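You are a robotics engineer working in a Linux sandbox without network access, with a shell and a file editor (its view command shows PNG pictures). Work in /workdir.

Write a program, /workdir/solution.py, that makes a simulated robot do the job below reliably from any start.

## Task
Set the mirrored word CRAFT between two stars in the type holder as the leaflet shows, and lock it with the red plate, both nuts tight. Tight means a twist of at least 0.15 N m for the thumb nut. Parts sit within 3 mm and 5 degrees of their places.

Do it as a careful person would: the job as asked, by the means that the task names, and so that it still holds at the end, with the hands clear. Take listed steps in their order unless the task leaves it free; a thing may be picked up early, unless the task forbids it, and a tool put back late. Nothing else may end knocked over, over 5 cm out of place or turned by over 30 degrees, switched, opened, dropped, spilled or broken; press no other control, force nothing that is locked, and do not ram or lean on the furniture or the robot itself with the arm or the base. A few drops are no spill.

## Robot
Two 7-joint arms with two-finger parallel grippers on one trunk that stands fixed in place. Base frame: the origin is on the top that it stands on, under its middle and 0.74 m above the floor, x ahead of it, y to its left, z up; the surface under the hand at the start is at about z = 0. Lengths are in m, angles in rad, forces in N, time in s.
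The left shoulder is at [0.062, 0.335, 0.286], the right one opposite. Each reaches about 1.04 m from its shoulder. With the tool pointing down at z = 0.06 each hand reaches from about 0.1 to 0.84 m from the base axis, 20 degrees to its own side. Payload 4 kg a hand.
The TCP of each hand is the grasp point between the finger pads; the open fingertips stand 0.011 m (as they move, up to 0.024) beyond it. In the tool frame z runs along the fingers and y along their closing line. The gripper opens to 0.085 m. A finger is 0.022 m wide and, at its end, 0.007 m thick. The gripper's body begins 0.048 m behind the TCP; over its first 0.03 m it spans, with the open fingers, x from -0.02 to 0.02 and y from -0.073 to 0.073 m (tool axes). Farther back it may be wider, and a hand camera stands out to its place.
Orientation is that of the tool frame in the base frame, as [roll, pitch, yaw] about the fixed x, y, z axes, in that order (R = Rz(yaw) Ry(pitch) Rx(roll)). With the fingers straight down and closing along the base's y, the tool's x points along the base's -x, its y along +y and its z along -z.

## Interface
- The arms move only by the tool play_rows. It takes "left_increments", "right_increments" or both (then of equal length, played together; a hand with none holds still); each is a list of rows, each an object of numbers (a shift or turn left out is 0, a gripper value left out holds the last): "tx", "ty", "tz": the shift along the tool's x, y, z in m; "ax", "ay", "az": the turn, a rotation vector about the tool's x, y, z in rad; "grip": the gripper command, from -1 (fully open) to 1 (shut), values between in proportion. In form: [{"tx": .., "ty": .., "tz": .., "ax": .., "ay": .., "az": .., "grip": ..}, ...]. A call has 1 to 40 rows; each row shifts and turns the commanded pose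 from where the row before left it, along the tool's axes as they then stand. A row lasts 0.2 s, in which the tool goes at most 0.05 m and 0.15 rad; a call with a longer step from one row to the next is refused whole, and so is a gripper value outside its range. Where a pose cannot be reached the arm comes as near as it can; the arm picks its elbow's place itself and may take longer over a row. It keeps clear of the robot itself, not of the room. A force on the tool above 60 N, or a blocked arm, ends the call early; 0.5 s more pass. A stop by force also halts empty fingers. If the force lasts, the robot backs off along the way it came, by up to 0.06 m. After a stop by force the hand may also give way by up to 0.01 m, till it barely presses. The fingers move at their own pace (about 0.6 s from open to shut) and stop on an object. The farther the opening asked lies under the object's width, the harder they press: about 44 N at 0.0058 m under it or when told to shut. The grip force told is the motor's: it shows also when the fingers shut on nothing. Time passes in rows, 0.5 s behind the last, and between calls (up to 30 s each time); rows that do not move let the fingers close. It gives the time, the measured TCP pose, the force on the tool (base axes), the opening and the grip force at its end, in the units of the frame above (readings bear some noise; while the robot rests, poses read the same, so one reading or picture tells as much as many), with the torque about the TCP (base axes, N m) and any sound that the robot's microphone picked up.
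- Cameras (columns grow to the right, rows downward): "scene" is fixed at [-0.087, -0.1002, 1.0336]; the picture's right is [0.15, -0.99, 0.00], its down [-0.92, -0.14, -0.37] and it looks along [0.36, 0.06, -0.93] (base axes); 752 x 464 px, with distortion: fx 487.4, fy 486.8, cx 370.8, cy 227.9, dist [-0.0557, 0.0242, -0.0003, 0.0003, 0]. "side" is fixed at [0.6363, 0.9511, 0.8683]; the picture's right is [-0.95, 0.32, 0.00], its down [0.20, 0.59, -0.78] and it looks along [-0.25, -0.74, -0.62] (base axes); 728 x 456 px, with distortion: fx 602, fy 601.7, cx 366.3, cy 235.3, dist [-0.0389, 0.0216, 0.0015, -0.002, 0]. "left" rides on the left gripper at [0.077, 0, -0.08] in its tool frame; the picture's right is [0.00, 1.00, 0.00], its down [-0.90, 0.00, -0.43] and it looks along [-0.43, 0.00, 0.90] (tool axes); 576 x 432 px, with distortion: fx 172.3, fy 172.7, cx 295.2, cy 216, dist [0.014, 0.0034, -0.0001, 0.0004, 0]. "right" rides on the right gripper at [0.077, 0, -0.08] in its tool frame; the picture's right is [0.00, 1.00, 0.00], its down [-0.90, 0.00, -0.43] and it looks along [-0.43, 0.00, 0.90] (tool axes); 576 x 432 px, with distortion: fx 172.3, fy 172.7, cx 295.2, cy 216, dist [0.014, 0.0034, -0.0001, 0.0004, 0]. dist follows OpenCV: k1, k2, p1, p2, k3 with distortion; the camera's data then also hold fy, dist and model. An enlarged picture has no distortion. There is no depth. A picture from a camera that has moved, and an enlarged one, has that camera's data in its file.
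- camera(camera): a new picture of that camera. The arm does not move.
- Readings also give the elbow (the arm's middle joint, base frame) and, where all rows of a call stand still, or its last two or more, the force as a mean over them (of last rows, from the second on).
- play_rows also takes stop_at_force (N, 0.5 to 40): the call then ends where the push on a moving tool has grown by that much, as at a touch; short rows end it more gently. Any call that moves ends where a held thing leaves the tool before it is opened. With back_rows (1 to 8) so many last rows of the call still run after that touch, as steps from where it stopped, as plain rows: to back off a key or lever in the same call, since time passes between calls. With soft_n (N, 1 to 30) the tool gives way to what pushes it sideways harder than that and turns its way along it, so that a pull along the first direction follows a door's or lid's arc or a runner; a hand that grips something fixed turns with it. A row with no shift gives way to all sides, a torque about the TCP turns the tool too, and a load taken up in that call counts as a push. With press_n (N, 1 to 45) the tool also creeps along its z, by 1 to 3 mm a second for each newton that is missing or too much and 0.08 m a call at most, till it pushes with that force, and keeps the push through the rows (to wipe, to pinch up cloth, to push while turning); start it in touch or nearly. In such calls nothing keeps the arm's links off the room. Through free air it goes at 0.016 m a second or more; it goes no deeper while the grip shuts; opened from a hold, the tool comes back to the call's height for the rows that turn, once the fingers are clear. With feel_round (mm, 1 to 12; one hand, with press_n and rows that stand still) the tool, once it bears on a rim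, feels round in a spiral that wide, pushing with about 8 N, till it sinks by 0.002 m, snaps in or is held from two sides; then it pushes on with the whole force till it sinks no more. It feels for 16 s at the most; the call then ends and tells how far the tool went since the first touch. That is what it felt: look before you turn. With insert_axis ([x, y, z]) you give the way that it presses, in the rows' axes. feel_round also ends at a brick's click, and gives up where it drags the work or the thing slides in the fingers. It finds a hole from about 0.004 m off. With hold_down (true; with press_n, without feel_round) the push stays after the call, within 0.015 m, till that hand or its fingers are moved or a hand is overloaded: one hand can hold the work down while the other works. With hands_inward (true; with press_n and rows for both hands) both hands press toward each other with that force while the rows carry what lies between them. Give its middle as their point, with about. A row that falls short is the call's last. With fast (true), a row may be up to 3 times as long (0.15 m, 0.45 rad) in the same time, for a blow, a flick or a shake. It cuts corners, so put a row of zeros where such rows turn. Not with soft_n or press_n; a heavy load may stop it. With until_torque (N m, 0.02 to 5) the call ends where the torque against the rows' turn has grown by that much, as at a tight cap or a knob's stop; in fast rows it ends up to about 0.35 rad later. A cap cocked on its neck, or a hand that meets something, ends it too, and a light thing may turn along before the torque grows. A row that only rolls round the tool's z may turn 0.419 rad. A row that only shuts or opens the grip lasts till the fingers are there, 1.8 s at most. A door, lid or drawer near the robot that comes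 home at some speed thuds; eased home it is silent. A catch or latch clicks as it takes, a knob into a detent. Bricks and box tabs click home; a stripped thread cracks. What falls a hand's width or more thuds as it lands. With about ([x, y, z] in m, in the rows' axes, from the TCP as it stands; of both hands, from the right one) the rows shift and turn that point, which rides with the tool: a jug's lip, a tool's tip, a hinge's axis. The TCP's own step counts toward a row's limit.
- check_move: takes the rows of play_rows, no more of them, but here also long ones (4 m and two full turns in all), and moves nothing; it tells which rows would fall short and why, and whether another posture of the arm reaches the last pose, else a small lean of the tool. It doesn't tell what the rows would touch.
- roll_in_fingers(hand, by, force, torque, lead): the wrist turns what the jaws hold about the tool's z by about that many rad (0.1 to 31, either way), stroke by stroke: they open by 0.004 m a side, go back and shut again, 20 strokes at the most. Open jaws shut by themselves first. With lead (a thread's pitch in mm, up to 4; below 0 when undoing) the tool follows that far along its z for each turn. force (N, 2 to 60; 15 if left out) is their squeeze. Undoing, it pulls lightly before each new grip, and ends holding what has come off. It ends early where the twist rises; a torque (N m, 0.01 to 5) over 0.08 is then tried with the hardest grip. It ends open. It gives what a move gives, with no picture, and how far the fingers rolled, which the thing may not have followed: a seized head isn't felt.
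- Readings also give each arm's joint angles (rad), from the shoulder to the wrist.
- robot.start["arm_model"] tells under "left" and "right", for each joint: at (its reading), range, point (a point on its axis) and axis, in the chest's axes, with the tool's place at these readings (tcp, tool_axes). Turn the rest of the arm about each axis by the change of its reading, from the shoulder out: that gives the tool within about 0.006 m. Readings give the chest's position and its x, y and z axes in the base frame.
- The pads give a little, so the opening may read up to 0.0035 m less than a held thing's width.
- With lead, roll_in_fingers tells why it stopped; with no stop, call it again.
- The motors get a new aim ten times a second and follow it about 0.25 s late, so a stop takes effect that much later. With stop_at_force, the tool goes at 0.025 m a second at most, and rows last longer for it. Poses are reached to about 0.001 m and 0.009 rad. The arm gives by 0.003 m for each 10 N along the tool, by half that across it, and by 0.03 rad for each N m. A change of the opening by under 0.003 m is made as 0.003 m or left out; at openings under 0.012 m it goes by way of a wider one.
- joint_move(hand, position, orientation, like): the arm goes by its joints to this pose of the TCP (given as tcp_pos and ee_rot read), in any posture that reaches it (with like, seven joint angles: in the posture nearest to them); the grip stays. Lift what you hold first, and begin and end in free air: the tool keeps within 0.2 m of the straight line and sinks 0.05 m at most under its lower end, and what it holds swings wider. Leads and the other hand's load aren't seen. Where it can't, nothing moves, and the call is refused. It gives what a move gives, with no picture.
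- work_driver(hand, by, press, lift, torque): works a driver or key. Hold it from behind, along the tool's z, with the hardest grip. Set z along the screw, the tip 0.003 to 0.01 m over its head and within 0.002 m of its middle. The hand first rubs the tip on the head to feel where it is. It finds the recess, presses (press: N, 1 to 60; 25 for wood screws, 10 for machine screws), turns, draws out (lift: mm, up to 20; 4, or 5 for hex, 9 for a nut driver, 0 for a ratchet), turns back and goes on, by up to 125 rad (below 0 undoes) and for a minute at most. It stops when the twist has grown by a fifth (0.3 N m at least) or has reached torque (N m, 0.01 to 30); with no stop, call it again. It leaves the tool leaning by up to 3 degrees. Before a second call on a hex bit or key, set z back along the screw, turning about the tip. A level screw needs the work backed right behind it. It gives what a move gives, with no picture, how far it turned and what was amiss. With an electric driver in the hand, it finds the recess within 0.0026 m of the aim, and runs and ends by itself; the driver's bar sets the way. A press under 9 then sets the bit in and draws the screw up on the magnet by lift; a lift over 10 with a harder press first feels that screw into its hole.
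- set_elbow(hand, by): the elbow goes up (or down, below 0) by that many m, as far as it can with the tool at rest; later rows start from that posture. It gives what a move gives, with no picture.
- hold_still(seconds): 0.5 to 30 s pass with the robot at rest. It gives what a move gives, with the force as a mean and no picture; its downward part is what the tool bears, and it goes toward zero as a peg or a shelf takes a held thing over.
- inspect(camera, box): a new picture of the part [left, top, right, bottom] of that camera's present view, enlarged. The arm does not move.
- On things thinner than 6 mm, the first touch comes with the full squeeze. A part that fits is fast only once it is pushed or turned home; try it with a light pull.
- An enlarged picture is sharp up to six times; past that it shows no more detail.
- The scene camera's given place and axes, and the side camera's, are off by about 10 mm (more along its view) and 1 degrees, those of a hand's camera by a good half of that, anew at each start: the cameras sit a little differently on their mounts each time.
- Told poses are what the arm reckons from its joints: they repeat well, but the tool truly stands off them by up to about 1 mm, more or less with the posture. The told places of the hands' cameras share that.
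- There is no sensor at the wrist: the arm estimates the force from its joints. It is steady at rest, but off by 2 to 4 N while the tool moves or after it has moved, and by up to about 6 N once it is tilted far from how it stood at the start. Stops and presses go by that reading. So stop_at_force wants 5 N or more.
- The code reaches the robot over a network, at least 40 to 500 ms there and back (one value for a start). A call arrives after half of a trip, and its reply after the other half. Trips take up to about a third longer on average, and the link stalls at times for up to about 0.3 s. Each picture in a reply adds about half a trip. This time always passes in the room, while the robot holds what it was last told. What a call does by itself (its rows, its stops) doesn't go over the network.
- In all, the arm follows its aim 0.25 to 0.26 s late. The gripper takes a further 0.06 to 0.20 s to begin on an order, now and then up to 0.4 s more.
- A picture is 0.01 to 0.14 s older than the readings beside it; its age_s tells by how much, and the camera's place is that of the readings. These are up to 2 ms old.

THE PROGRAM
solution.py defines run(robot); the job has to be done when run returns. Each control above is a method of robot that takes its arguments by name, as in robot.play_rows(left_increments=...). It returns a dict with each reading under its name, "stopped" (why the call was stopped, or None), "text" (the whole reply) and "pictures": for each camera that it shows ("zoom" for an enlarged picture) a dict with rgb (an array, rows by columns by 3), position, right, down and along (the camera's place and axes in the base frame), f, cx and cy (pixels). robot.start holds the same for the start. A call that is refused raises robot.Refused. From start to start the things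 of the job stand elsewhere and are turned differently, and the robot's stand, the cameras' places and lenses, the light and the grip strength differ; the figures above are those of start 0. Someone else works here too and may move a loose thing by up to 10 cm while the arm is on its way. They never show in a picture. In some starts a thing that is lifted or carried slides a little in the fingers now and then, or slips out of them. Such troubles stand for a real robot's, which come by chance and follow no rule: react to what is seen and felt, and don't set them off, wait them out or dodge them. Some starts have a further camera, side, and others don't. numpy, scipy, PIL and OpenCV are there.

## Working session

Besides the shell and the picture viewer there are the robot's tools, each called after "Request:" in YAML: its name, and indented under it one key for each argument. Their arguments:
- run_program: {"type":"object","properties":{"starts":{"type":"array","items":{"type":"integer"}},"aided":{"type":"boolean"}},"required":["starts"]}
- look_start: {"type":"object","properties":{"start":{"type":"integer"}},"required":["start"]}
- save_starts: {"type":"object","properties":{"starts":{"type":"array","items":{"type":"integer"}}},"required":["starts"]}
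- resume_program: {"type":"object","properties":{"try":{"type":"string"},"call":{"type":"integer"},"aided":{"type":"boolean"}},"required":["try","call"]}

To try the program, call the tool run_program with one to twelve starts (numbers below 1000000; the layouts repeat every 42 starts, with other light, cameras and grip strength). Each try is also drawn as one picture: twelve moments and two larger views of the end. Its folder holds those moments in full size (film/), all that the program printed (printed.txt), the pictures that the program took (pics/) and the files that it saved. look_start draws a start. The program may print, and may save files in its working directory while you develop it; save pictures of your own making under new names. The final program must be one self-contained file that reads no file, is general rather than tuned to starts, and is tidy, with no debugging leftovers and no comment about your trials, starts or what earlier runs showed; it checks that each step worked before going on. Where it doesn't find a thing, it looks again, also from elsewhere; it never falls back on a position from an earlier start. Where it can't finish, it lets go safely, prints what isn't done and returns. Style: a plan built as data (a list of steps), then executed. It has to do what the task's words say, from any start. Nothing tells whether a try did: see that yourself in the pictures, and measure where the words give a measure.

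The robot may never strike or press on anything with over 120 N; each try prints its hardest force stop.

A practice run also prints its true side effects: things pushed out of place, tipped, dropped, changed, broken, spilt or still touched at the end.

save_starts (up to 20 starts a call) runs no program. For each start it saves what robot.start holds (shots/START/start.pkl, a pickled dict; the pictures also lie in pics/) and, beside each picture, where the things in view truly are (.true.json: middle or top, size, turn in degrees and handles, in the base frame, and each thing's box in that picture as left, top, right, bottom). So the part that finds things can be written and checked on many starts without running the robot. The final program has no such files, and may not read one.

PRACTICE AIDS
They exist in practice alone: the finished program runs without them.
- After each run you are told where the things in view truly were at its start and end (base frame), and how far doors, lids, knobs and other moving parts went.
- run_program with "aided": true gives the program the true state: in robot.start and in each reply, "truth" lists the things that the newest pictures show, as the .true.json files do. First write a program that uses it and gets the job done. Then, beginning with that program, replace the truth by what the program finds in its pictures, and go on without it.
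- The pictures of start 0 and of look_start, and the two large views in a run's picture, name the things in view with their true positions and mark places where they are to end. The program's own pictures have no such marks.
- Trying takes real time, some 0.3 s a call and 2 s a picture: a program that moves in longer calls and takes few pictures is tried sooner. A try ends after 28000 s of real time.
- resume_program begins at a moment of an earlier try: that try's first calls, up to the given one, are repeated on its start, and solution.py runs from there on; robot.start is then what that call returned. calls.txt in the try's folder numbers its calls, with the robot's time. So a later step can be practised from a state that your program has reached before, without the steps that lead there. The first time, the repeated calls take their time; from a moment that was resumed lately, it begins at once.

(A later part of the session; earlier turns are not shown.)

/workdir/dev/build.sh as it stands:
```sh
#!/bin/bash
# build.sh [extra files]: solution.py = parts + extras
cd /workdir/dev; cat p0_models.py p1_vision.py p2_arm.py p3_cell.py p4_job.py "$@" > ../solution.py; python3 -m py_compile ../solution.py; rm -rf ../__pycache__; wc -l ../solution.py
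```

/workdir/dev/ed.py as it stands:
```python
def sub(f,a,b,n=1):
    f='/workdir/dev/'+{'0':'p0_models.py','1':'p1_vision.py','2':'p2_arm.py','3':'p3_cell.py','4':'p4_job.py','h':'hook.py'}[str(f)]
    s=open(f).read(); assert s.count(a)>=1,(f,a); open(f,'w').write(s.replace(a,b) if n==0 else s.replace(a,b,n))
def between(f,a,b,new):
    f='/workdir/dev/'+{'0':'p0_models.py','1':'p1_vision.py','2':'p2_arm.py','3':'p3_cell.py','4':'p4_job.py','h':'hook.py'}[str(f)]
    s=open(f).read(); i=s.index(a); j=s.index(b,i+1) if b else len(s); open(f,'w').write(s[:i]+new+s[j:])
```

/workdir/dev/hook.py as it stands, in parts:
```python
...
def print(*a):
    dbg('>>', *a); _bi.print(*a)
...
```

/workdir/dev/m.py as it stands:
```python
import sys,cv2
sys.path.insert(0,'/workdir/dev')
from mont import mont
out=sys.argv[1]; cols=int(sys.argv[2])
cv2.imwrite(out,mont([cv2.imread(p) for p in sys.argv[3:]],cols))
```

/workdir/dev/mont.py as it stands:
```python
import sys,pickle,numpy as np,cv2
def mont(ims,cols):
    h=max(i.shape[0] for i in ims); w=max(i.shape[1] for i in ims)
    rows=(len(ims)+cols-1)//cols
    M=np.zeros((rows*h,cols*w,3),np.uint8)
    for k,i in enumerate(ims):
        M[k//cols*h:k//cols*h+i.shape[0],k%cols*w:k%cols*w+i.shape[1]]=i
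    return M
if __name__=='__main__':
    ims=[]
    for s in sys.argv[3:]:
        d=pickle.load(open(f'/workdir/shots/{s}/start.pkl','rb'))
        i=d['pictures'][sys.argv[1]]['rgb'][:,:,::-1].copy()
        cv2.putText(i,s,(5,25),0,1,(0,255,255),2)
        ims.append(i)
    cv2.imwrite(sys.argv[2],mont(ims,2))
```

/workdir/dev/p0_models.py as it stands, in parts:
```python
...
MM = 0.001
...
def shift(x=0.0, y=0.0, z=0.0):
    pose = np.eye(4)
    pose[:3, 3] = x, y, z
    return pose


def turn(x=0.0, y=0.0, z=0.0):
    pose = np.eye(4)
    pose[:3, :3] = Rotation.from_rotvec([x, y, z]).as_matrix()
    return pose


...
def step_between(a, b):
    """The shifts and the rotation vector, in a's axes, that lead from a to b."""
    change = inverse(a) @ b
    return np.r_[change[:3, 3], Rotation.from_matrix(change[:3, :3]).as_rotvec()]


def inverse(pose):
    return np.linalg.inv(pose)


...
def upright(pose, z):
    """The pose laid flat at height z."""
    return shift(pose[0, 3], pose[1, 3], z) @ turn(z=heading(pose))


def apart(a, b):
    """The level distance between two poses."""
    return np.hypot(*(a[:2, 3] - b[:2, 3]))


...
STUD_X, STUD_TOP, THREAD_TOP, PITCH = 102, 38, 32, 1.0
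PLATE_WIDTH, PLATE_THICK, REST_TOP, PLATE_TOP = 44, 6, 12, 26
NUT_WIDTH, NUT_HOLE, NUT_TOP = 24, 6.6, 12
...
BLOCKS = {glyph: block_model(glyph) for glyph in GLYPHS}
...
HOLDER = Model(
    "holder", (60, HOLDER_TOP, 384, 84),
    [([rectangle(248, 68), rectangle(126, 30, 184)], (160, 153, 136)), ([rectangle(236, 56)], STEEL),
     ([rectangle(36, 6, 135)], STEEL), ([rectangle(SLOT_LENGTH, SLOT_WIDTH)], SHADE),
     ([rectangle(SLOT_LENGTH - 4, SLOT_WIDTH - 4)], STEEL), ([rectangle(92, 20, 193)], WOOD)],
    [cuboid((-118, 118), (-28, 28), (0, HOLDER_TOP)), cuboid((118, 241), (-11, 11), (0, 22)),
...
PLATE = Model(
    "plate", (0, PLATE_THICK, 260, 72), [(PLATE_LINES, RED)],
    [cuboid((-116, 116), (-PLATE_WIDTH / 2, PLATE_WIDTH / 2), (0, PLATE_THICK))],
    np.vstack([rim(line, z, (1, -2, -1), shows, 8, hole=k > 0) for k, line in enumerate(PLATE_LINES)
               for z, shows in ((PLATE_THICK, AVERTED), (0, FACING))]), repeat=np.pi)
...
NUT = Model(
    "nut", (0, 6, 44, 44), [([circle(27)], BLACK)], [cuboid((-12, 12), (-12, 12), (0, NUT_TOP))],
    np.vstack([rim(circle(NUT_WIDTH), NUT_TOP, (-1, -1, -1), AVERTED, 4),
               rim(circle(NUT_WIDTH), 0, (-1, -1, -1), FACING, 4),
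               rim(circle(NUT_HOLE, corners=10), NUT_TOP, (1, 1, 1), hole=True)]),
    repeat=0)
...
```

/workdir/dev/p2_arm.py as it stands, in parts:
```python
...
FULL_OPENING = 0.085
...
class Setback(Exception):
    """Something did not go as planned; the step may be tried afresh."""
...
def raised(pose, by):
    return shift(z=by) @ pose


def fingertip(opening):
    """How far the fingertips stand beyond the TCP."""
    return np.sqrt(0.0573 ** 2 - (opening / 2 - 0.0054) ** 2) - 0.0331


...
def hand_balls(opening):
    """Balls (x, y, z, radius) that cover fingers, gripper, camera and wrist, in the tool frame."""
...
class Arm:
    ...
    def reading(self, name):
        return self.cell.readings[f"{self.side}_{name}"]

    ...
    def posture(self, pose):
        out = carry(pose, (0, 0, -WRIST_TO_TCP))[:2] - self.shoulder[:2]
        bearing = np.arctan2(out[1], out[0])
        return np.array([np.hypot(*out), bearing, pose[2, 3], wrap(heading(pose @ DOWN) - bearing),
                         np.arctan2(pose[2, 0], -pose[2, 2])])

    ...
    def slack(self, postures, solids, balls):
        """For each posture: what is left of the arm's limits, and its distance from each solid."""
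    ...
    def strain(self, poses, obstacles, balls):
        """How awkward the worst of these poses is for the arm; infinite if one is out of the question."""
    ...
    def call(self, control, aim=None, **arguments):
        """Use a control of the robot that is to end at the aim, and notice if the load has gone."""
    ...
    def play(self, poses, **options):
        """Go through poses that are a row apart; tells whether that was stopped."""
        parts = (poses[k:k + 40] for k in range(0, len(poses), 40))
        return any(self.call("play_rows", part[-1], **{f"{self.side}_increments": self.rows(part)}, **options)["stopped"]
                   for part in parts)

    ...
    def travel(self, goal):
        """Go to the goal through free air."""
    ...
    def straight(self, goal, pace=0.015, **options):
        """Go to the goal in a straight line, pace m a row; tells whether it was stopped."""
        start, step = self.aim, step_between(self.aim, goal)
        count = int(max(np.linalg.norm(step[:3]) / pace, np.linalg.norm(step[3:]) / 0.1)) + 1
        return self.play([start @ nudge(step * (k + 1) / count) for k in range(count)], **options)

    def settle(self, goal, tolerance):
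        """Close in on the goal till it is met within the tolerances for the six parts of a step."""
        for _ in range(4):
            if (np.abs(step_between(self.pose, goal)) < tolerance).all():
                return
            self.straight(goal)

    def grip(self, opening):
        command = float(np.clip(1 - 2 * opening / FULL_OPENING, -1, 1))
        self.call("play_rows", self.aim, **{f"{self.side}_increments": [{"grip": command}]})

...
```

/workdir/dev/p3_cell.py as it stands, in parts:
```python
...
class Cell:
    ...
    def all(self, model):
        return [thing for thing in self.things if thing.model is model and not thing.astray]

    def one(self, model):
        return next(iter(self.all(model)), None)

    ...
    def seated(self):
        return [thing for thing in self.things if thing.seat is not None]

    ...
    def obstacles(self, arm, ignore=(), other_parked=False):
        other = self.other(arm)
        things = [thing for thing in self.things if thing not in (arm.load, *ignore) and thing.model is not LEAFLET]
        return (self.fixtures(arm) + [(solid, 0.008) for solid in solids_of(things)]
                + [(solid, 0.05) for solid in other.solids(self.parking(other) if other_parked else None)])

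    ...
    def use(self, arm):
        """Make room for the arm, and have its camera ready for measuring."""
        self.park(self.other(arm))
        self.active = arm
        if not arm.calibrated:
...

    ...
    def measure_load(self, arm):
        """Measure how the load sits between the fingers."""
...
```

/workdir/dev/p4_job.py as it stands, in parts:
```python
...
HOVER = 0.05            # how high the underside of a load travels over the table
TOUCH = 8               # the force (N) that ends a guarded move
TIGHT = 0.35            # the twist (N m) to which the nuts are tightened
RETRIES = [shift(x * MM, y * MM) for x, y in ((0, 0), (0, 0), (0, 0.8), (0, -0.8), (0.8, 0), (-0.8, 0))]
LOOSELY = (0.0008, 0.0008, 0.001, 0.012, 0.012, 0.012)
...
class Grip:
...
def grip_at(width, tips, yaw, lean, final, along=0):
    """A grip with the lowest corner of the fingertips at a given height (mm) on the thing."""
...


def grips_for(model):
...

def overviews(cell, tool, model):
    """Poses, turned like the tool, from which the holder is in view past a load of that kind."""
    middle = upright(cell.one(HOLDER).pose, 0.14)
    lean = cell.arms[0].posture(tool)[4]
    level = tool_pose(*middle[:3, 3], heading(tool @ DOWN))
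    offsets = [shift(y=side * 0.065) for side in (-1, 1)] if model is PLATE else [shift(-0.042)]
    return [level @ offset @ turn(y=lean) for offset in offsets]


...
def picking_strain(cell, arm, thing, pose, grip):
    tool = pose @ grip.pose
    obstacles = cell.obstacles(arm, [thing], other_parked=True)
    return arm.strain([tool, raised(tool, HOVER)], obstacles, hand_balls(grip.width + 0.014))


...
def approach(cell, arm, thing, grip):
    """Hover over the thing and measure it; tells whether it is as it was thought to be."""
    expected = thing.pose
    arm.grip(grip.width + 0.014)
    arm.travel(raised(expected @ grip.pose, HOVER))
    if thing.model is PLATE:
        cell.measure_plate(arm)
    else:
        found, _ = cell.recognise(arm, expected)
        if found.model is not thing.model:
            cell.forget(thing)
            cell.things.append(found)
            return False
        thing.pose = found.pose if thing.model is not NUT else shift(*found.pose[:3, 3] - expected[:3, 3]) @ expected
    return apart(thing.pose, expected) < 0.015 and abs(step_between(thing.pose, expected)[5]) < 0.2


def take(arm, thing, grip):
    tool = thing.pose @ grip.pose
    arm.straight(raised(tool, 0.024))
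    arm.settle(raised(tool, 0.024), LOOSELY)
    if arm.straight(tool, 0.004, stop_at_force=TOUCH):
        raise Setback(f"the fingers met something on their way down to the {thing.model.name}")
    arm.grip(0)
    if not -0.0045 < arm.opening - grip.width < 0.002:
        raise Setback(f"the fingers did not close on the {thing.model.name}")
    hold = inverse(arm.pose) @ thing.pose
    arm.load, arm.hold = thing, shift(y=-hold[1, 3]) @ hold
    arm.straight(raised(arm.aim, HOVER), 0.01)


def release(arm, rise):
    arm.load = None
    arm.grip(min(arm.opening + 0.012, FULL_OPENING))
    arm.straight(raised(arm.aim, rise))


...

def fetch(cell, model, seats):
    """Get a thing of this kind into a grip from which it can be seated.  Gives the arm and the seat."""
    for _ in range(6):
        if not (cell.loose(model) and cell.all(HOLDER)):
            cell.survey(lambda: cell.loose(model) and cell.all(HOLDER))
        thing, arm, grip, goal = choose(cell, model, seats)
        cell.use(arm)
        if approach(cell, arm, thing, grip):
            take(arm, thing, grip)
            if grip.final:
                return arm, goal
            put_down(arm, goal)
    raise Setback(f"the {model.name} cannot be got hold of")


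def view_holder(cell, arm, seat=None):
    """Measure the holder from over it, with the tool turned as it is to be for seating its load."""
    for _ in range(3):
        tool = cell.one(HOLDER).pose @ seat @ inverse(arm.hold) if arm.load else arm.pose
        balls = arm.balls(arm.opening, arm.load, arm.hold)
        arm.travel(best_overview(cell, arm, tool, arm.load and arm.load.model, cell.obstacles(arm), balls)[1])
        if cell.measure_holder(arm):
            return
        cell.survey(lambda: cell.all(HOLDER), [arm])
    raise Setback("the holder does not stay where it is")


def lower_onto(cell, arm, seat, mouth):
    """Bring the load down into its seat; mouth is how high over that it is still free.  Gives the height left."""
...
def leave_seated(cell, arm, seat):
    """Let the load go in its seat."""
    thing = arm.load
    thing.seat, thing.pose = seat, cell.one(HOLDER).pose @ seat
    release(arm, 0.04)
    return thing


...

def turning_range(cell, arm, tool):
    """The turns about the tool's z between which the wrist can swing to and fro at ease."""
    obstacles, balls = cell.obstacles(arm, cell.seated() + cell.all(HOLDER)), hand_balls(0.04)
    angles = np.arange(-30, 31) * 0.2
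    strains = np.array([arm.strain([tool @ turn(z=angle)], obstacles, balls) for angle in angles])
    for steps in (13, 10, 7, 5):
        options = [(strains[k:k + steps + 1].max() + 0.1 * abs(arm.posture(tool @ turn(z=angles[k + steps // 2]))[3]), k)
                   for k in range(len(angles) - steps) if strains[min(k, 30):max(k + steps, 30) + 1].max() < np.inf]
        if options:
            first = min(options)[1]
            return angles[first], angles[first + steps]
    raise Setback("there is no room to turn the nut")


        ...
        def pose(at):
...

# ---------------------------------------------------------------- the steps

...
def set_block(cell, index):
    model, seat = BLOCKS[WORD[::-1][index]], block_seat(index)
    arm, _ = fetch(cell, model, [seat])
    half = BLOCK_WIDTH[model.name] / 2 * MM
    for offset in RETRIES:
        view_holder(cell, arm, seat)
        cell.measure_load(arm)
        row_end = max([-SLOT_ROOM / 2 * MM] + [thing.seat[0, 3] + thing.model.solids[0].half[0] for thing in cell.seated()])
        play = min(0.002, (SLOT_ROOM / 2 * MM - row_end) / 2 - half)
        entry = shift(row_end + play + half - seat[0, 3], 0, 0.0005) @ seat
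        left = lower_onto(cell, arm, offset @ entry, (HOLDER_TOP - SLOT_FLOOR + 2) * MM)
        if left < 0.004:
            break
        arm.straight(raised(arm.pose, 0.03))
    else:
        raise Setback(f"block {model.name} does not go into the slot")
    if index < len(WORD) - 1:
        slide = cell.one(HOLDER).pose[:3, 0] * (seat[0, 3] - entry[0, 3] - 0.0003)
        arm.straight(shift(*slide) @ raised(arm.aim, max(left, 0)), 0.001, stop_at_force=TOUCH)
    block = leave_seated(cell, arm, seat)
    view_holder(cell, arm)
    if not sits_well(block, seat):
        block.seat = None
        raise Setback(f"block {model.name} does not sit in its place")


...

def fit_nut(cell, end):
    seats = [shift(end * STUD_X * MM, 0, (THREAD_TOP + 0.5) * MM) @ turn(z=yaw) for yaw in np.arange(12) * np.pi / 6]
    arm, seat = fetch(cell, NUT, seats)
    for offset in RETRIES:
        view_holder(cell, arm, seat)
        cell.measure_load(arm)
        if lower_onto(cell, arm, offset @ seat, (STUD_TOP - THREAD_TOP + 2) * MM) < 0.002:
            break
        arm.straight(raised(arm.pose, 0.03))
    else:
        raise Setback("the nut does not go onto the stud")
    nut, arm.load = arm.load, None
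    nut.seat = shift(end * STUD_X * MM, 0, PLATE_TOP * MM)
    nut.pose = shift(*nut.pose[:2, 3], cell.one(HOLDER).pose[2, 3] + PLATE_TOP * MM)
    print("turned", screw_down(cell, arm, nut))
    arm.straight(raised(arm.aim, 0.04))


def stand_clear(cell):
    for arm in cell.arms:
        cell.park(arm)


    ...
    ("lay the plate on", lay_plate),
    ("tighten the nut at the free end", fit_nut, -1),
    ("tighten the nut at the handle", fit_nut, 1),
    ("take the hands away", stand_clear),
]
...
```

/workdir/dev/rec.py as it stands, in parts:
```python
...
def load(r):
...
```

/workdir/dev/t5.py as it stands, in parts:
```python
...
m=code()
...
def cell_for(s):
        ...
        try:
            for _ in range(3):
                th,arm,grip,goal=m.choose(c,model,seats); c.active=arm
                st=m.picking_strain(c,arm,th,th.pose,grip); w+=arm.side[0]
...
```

View /workdir/v/a.png

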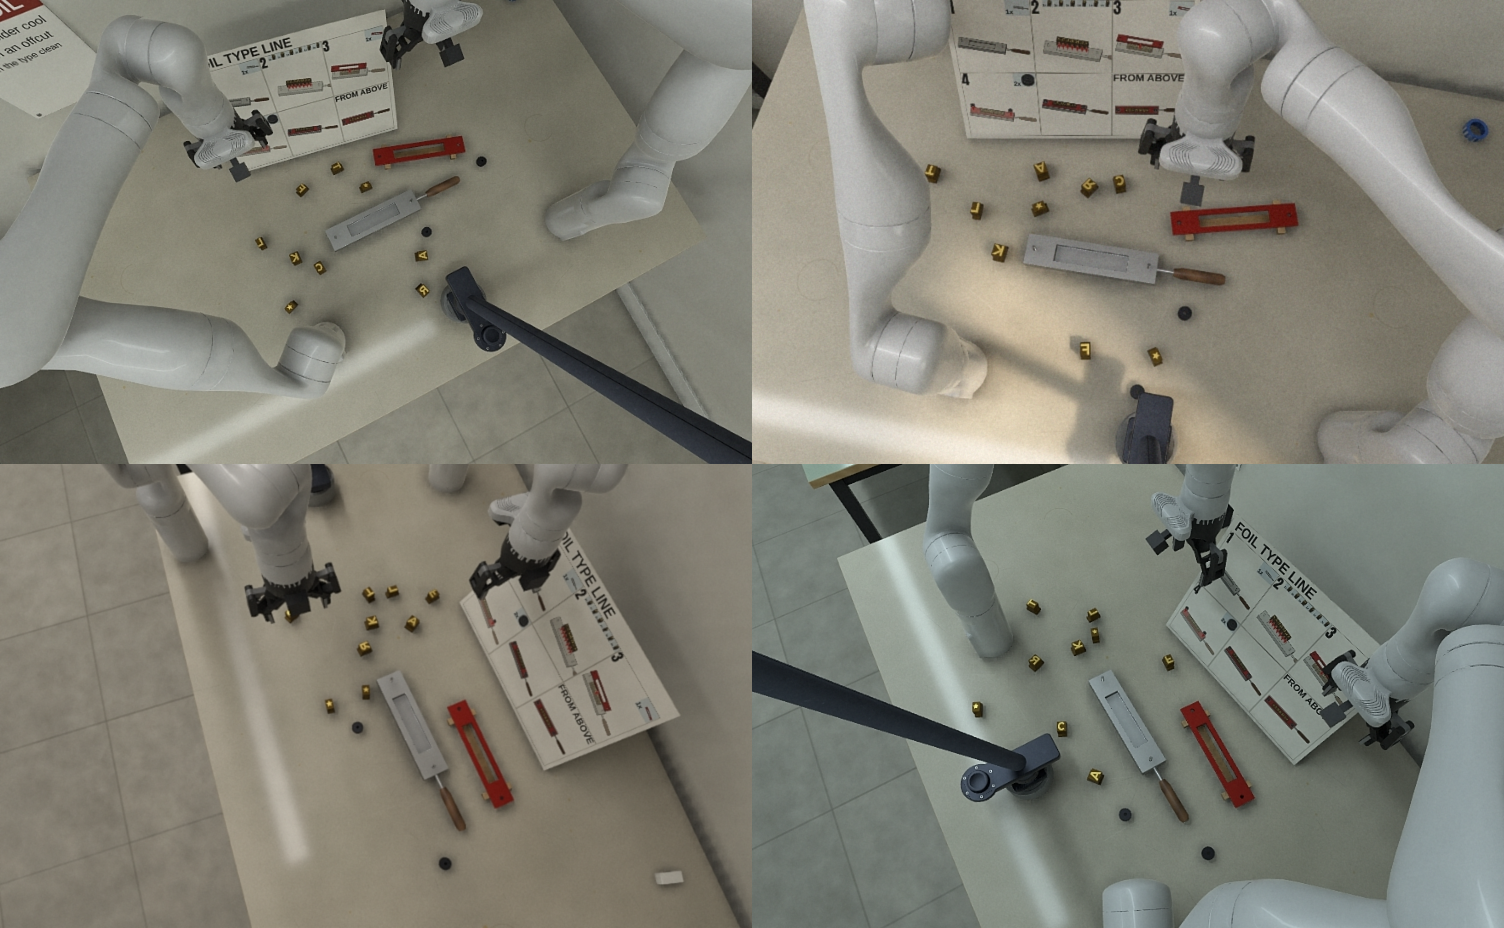

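```bash
cd /workdir; cat > dev/t6.py <<'E'
import sys; sys.path.insert(0,'/workdir/dev')
from t5 import *
def why(c,th,top=6):
    res=[]
    for arm in c.arms:
        for g in m.grips_for(th.model):
            tool=th.pose@g.pose; ob=c.obstacles(arm,[th],other_parked=True); solids,berths=zip(*ob)
            q=np.array([arm.posture(p) for p in (tool,m.raised(tool,m.HOVER))])
            lim,gap=arm.slack(q,solids,m.hand_balls(g.width+0.014))
            room=(gap/berths).min(0)
            res.append((min(lim.min()/0.06,room.min()-0.25),arm.side,np.round(q[0],2),g.width,'lim',lim.min(0).argmin(),round(lim.min(),3),'solid',room.argmin(),np.round(gap[:,room.argmin()],3)))
    for r in sorted(res,key=lambda r:-r[0])[:top]: print(*r)
c=cell_for(3); c.things=[t for t in c.things if t.model.name not in 'TFA']; why(c,c.one(m.BLOCKS['R']),10)
c=cell_for(20); c.things=[t for t in c.things if t.model.name not in 'TFARC*']; why(c,min(c.all(m.NUT),key=lambda t:t.pose[0,3]),10)
E
python3 dev/t6.py; python3 dev/m.py v/a.png 2 shots/0/pics/000_side.png $(ls shots/20/pics/000_side.png shots/3/pics/000_side.png shots/33/pics/000_side.png 2>/dev/null)
```

```text
-0.06532442476305222 right [0.53 1.1  0.04 2.32 0.84] 0.02 lim 4 0.003 solid 1 [0.03 0.01]
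-0.15422817615494333 right [0.5  1.15 0.04 2.27 0.7 ] 0.02 lim 4 0.008 solid 1 [0.02 0.  ]
-0.22213674264136582 right [0.48 1.21 0.04 2.21 0.56] 0.02 lim 4 0.014 solid 1 [0.02 0.  ]
-0.2832555160444913 right [0.46 1.28 0.04 2.14 0.42] 0.02 lim 4 0.024 solid 1 [ 0.01 -0.  ]
-0.28325551604449406 right [ 0.46  1.28  0.04 -1.   -0.42] 0.02 lim 5 0.132 solid 1 [ 0.01 -0.  ]
-0.2832555160444974 left [ 0.26 -1.03  0.04  1.31 -0.42] 0.02 lim 0 0.005 solid 1 [ 0.01 -0.  ]
-0.3445001430732359 right [ 0.45  1.59  0.04  0.26 -0.14] 0.022 lim 5 0.101 solid 1 [-0.    0.02]
-0.3483022536118271 right [0.44 1.36 0.04 2.06 0.28] 0.02 lim 4 0.038 solid 1 [ 0.01 -0.  ]
-0.3483022536118279 left [ 0.25 -1.2   0.04  1.48 -0.28] 0.02 lim 0 0.0 solid 1 [ 0.01 -0.  ]
-0.3483022536118293 right [ 0.44  1.36  0.04 -1.08 -0.28] 0.02 lim 3 0.111 solid 1 [ 0.01 -0.  ]
-0.3429894939327394 right [0.58 1.33 0.03 2.86 0.84] 0.024 lim 4 -0.021 solid 1 [0. 0.]
-0.450422350569959 right [0.53 1.13 0.03 2.54 0.84] 0.024 lim 4 -0.007 solid 1 [-0.01  0.  ]
-0.47753522853237906 right [0.55 1.35 0.03 2.84 0.7 ] 0.024 lim 4 -0.02 solid 1 [-0.01  0.  ]
-0.4895127273878836 right [0.5  1.17 0.03 2.5  0.7 ] 0.024 lim 4 -0.005 solid 1 [-0.01 -0.  ]
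-0.5333470414198948 right [0.52 1.37 0.03 2.82 0.56] 0.024 lim 4 -0.019 solid 1 [-0.01 -0.  ]
-0.6196620393651802 right [ 0.53  1.54  0.03 -3.11  0.56] 0.024 lim 4 -0.037 solid 1 [-0.01  0.  ]
-0.6247300592684719 left [ 0.4  -0.87  0.03 -2.28  0.84] 0.024 lim 4 -0.02 solid 1 [-0.01 -0.01]
-0.6247300592684735 right [0.44 0.95 0.03 2.2  0.84] 0.024 lim 4 -0.009 solid 1 [-0.01 -0.01]
-0.6289323677390201 right [ 0.57  1.54  0.03 -3.11  0.7 ] 0.024 lim 4 -0.037 solid 23 [-0.02 -0.02]
-0.6698172976991019 left [ 0.27 -0.92  0.03 -1.7   0.56] 0.024 lim 4 -0.04 solid 1 [-0.01 -0.01]
```

View /workdir/v/a.png

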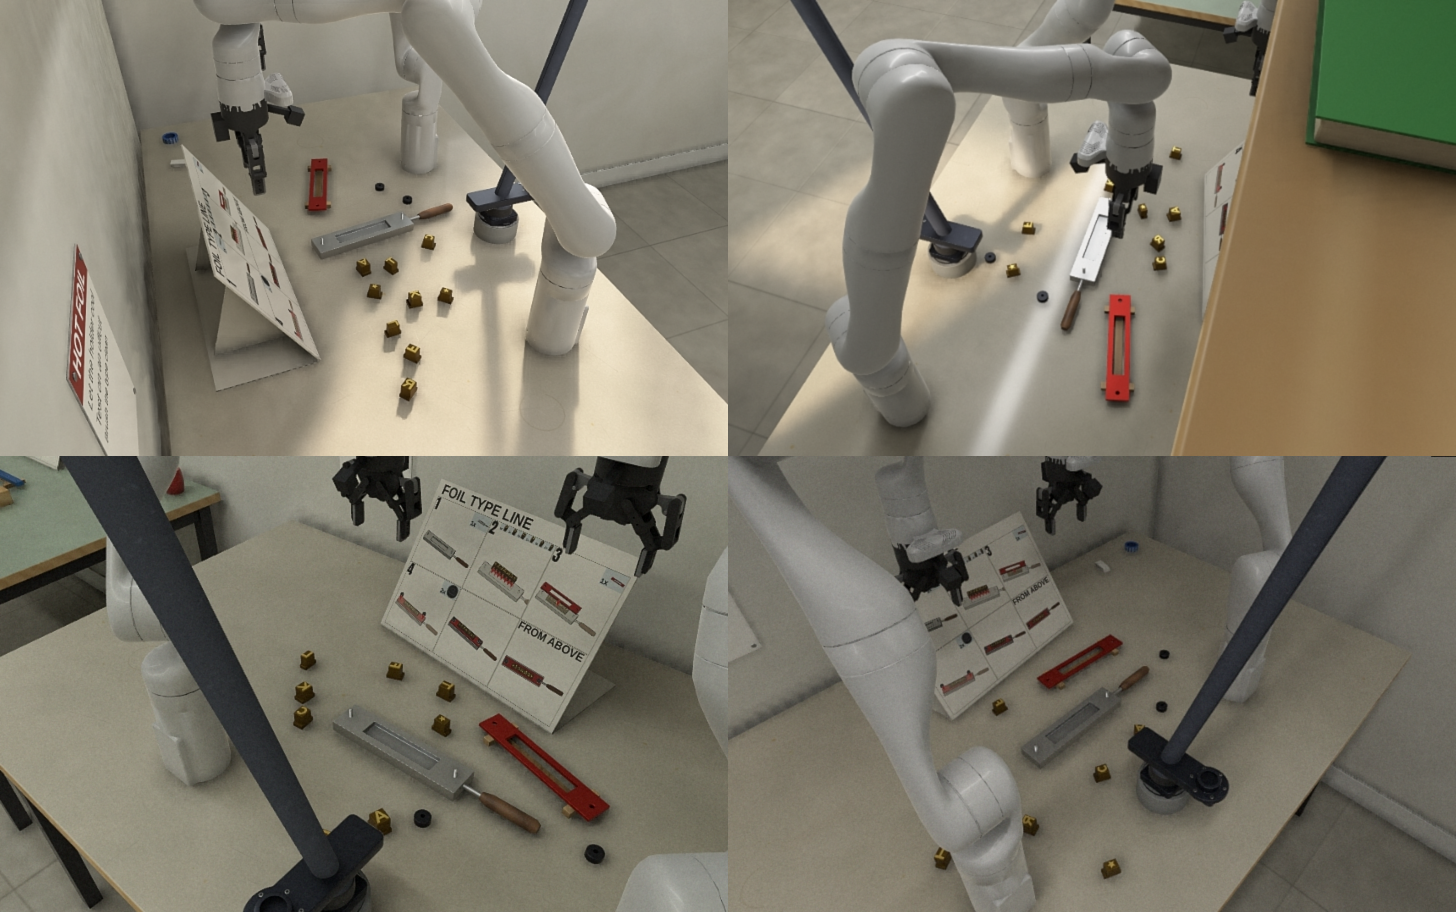

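```bash
cd /workdir; python3 - <<'E'
import sys; sys.path.insert(0,'dev')
from ed import *
between(4,'def turning_range','# ---------------------------------------------------------------- the steps','''def nut_seat(end, height):
    return shift(end * STUD_X * MM, 0, height * MM)


def turning_tool(cell, end, height, yaw):
    """The tool's pose round a nut whose underside is at that height (mm) on its stud."""
    return cell.one(HOLDER).pose @ nut_seat(end, height) @ grip_at(NUT_WIDTH, 3.5, yaw, 0, True).pose


def turning_options(cell, end):
    """(cost, arm, yaw, swing) for each range in which a wrist can swing to and fro over the stud."""
    yaws, balls = np.arange(24) * np.pi / 12, hand_balls(0.04)
    for arm in cell.arms:
        obstacles = cell.obstacles(arm, cell.seated() + cell.all(HOLDER), other_parked=True)
        tools = [turning_tool(cell, end, PLATE_TOP, yaw) for yaw in yaws]
        strains = np.array([arm.strain([tool, raised(tool, HOVER)], obstacles, balls) for tool in tools])
        for first, steps in product(range(len(yaws)), (10, 8, 6, 4)):
            spin = arm.posture(tools[first - steps // 2])[3]
            cost = strains[first - np.arange(steps + 1)].max() + 0.2 * abs(spin) - 0.15 * steps
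            if cost < np.inf:
                yield cost + 0.6 * (arm is not cell.active), arm, yaws[first], yaws[steps]


''')
between(4,'def fit_nut','def stand_clear','''def start_nut(cell, end):
    seats = [nut_seat(end, THREAD_TOP + 0.5) @ turn(z=yaw) for yaw in np.arange(12) * np.pi / 6]
    arm, seat = fetch(cell, NUT, seats)
    for offset in RETRIES:
        view_holder(cell, arm, seat)
        cell.measure_load(arm)
        if lower_onto(cell, arm, offset @ seat, (STUD_TOP - THREAD_TOP + 2) * MM) < 0.002:
            break
        arm.straight(raised(arm.pose, 0.03))
    else:
        raise Setback("the nut does not go onto the stud")
    leave_seated(cell, arm, nut_seat(end, THREAD_TOP))


def tighten_nut(cell, end):
    """Run the nut down with a light grip, which slips when it is home, then tighten it."""
    _, arm, yaw, swing = min(turning_options(cell, end), key=lambda option: option[0], default=[None] * 4)
    if arm is None:
        raise Setback("there is no room to turn the nut")
    cell.use(arm)
    arm.grip(ROUND_NUT)
    view_holder(cell, arm, turning_tool(cell, end, THREAD_TOP, yaw))
    height = THREAD_TOP
    descend(arm, turning_tool(cell, end, height, yaw), "nut")

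    def stroke(start, stop, drop=0.0):
        shares = np.linspace(0, 1, int(abs(stop - start) / 0.35) + 2)
        if arm.play([turning_tool(cell, end, height - drop * s, start + (stop - start) * s) for s in shares]):
            raise Setback("the wrist is hindered from turning the nut")

    while height > PLATE_TOP + 0.2:
        drop = min(PITCH * swing / (2 * np.pi), height - PLATE_TOP)
        arm.grip((NUT_WIDTH - 1.5) * MM)
        if arm.reading("finger_force") < 5:
            raise Setback("the nut is not between the fingers")
        stroke(yaw, yaw - swing, drop)
        height -= drop
        arm.grip(ROUND_NUT)
        stroke(yaw - swing, yaw)
    for _ in range(int(25 / swing)):
        reply = arm.call("roll_in_fingers", hand=arm.side, by=swing - 0.2, torque=TIGHT, lead=PITCH)
        if "torque asked" in (reply["stopped"] or ""):
            break
        stroke(yaw - step_between(turning_tool(cell, end, height, yaw), arm.pose)[5], yaw)
    else:
        raise Setback("the nut does not get tight")
    arm.straight(raised(arm.aim, 0.02))
    arm.grip(0.012)
    arm.straight(raised(arm.aim, -0.016), 0.002, stop_at_force=6)
    top = arm.pose[2, 3] - fingertip(arm.opening) - cell.one(HOLDER).pose[2, 3]
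    arm.straight(raised(arm.aim, 0.04))
    print("top", top)
    if top > (PLATE_TOP + NUT_TOP + 2) * MM:
        raise Setback("the nut is stuck above the plate")
    nut = min(cell.seated(), key=lambda thing: apart(thing.seat, nut_seat(end, 0)) + (thing.model is not NUT))
    nut.seat = nut_seat(end, PLATE_TOP)


''')
sub(4,'''    ("tighten the nut at the free end", fit_nut, -1),
    ("tighten the nut at the handle", fit_nut, 1),
''','''    ("put a nut on the stud at the free end", start_nut, -1),
    ("tighten the nut at the free end", tighten_nut, -1),
    ("put a nut on the stud at the handle", start_nut, 1),
    ("tighten the nut at the handle", tighten_nut, 1),
''')
sub(4,'''RETRIES =''','''ROUND_NUT = 0.033       # the opening at which the fingers swing freely round a nut
RETRIES =''')
between(4,'def take(','def release','''def descend(arm, tool, name):
    """Bring the open fingers down round a thing."""
    if apart(arm.pose, hovering(tool)) > 0.03:
        arm.travel(hovering(tool))
    arm.straight(hovering(tool, 0.024))
    arm.settle(hovering(tool, 0.024), LOOSELY)
    if arm.straight(tool, 0.004, stop_at_force=TOUCH):
        raise Setback(f"the fingers met something on their way down to the {name}")


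def take(arm, thing, grip):
    descend(arm, thing.pose @ grip.pose, thing.model.name)
    arm.grip(0)
    if not -0.0045 < arm.opening - grip.width < 0.002:
        raise Setback(f"the fingers did not close on the {thing.model.name}")
    hold = inverse(arm.pose) @ thing.pose
    arm.load, arm.hold = thing, shift(y=-hold[1, 3]) @ hold
    arm.straight(hovering(arm.aim), 0.01)


''')
between(4,'def release','def fetch','''def release(arm):
    arm.load = None
    arm.grip(min(arm.opening + 0.012, FULL_OPENING))
    arm.straight(hovering(arm.aim))


def put_down(arm, pose):
    tool = pose @ inverse(arm.hold)
    arm.travel(hovering(tool))
    if not arm.straight(hovering(tool, 0.006), 0.004, stop_at_force=TOUCH):
        arm.straight(raised(tool, -0.001), 0.001, stop_at_force=TOUCH)
    arm.load.pose = upright(arm.load.pose, 0)
    release(arm)


''')
sub(4,"    release(arm, 0.04)\n","    release(arm)\n")
sub(4,"arm.travel(raised(expected @ grip.pose, HOVER))","arm.travel(hovering(expected @ grip.pose))")
sub(4,'''    return arm.strain([tool, raised(tool, HOVER)], obstacles, hand_balls(grip.width + 0.014))''',
'''    balls = arm.balls(grip.width + 0.014, thing if thing.model is not PLATE else None, inverse(grip.pose))
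    return arm.strain([hovering(tool, height) for height in (0, HOVER / 2, HOVER)], obstacles, balls)''')
sub(4,'''def overviews(''','''def hovering(tool, height=HOVER):
    """The pose drawn back along the fingers till it is about that much higher."""
    return tool @ shift(z=-height / max(-tool[2, 2], 0.7))


def overviews(''')
between(4,'def view_holder','    for _ in range(3):\n        tool','''def view_holder(cell, arm, tool):
    """Measure the holder from over it, with the tool turned about as given."""
''')
sub(4,'''        tool = cell.one(HOLDER).pose @ seat @ inverse(arm.hold) if arm.load else arm.pose
''','')
sub(4,"view_holder(cell, arm, seat)","view_holder(cell, arm, cell.one(HOLDER).pose @ seat @ inverse(arm.hold))",0)
sub(4,"view_holder(cell, arm)","view_holder(cell, arm, arm.pose)",0)
E
cat > dev/xs.py <<'E'
PLAN = [s for s in PLAN if not s[0].startswith('tighten')]
E
dev/build.sh hook.py; python3 dev/t5.py 3 20 33 30 27
```

```text
1580 ../solution.py
3 *:r T:r F:r A:l[-24]>r R:r[48]>r C:r *:r[15]>r plate:r nut:r nut:l 2s
20 *:r T:l(0.5,1.7) F:r A:r R:r(0.0,1.3) C:r *:r[-24]>r plate:r nut:r nut:FAIL 2s
33 *:r T:r[15]>r F:r A:l[-24]>l R:r[-8]>r C:r[-24]>r *:r[-24]>r plate:r nut:l(0.0,1.1) nut:l 2s
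30 *:r T:r F:r A:r[-8]>r R:l[-24]>r C:r[-15]>r *:l[-24]>r plate:r nut:l nut:l(1.3,0.0) 2s
27 *:r T:l[-15]>l F:l A:r R:l C:l *:r[-24]>r plate:r nut:l nut:l 1s
```

Request:
run_program:
  starts: [1,2]

```text
start 1: the program ran to its end; ended at 390 s after 233 calls; force stops 0; side effects: none; picture: runs/022_start1/film.png
truly, at the start (base frame, m): type holder middle [0.336, 0.094, 0.019], turned -88.0 degrees; star type block middle [0.465, 0.26, 0.014], turned -19.0 degrees; letter t type block middle [0.239, 0.143, 0.014], turned 65.0 degrees; letter f type block middle [0.093, 0.126, 0.014], turned -167.0 degrees; letter a type block middle [0.234, 0.483, 0.014], turned -158.0 degrees; letter r type block middle [0.37, 0.52, 0.014], turned -140.0 degrees; letter c type block middle [0.167, 0.362, 0.014], turned -74.0 degrees; star type block middle [0.224, 0.433, 0.014], turned 160.0 degrees; keeper plate middle [0.423, -0.087, 0.015], turned -91.0 degrees; thumb nut middle [0.248, 0.097, 0.006], turned 110.0 degrees; thumb nut middle [0.173, -0.146, 0.006], turned -68.0 degrees; plate rest middle [0.423, -0.087, 0.006], turned -91.0 degrees; leaflet middle [0.642, 0.215, 0.133], turned -105.0 degrees; letter l type block middle [0.39, 0.37, 0.014], turned -87.0 degrees; letter k type block middle [0.32, 0.31, 0.014], turned -93.0 degrees
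truly, at the end (base frame, m): type holder middle [0.336, 0.094, 0.019], turned -88.0 degrees; star type block middle [0.54, -0.179, 0.014], turned 88.0 degrees; letter t type block middle [0.239, 0.143, 0.014], turned 65.0 degrees; letter f type block middle [0.093, 0.126, 0.014], turned -167.0 degrees; letter a type block middle [0.234, 0.483, 0.014], turned -158.0 degrees; letter r type block middle [0.37, 0.52, 0.014], turned -140.0 degrees; letter c type block middle [0.167, 0.362, 0.014], turned -74.0 degrees; star type block middle [0.224, 0.433, 0.014], turned 160.0 degrees; keeper plate middle [0.423, -0.087, 0.015], turned -91.0 degrees; thumb nut middle [0.248, 0.097, 0.006], turned 110.0 degrees; thumb nut middle [0.173, -0.146, 0.006], turned -68.0 degrees; plate rest middle [0.423, -0.087, 0.006], turned -91.0 degrees; eraser middle [0.72, -0.4, 0.006], turned -104.0 degrees; letter l type block middle [0.39, 0.37, 0.014], turned -87.0 degrees; letter k type block middle [0.32, 0.31, 0.014], turned -93.0 degrees; leaflet middle [0.642, 0.215, 0.133], turned -105.0 degrees
Done: find the parts
Setback in 'set block 1, *': block T is no longer where it was
Setback in 'set block 1, *': not everything that is needed can be found
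Setback in 'set block 1, *': the holder does not stay where it is
Not done: set block 1, *; set block 2, T; set block 3, F; set block 4, A; set block 5, R; set block 6, C; set block 7, *; lay the plate on; put a nut on the stud at the free end; tighten the nut at the free end; put a nut on the stud at the handle; tighten the nut at the handle; take the hands away
real time 461, sim 390, calls 233, pictures 114

start 2: the program ran to its end; ended at 932 s after 512 calls; force stops 0; side effects: none; picture: runs/022_start2/film.png
truly, at the start (base frame, m): type holder middle [0.329, -0.171, 0.019], turned -93.0 degrees; star type block middle [0.373, 0.256, 0.014], turned -172.0 degrees; letter t type block middle [0.327, 0.045, 0.014], turned 70.0 degrees; letter f type block middle [0.178, -0.128, 0.014], turned -24.0 degrees; letter a type block middle [0.207, -0.283, 0.014], turned 8.0 degrees; letter r type block middle [0.415, -0.044, 0.014], turned 32.0 degrees; letter c type block middle [0.255, -0.086, 0.014], turned -178.0 degrees; star type block middle [0.238, 0.017, 0.014], turned 71.0 degrees; keeper plate middle [0.434, -0.31, 0.015], turned -91.0 degrees; thumb nut middle [0.218, -0.234, 0.006], turned 102.0 degrees; thumb nut middle [0.188, -0.34, 0.006], turned -124.0 degrees; letter k type block middle [0.32, 0.11, 0.014], turned -93.0 degrees; leaflet middle [0.64, -0.088, 0.133], turned -74.0 degrees; letter l type block middle [0.39, 0.17, 0.014], turned -87.0 degrees; eraser middle [0.72, -0.6, 0.006], turned -104.0 degrees; plate rest middle [0.434, -0.31, 0.006], turned -91.0 degrees
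truly, at the end (base frame, m): type holder middle [0.329, -0.172, 0.019], turned -93.0 degrees; star type block middle [0.334, -0.054, 0.026], turned -93.0 degrees; letter t type block middle [0.333, -0.071, 0.026], turned -93.0 degrees; letter f type block middle [0.332, -0.089, 0.026], turned -93.0 degrees; letter a type block middle [0.332, -0.108, 0.026], turned -93.0 degrees; letter r type block middle [0.33, -0.129, 0.026], turned -93.0 degrees; letter c type block middle [0.33, -0.149, 0.026], turned -93.0 degrees; star type block middle [0.329, -0.167, 0.026], turned -93.0 degrees; keeper plate middle [0.331, -0.111, 0.023], turned -93.0 degrees; thumb nut middle [0.337, -0.009, 0.032], turned -8.0 degrees; thumb nut middle [0.188, -0.34, 0.006], turned -124.0 degrees; letter k type block middle [0.32, 0.11, 0.014], turned -93.0 degrees; letter l type block middle [0.39, 0.17, 0.014], turned -87.0 degrees; leaflet middle [0.64, -0.088, 0.133], turned -74.0 degrees; plate rest middle [0.434, -0.31, 0.006], turned -91.0 degrees
Done: find the parts
Done: set block 1, *
Done: set block 2, T
Done: set block 3, F
Done: set block 4, A
Setback in 'set block 5, R': the R slipped out of the fingers
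Done: set block 5, R
Done: set block 6, C
Done: set block 7, *
Done: lay the plate on
Done: put a nut on the stud at the free end
top 0.04134493597566485
Setback in 'tighten the nut at the free end': the nut is stuck above the plate
top 0.04017969615083448
Setback in 'tighten the nut at the free end': the nut is stuck above the plate
Setback in 'tighten the nut at the free end': the nut is not between the fingers
Not done: tighten the nut at the free end; put a nut on the stud at the handle; tighten the nut at the handle; take the hands away
real time 920, sim 932, calls 512, pictures 127
```

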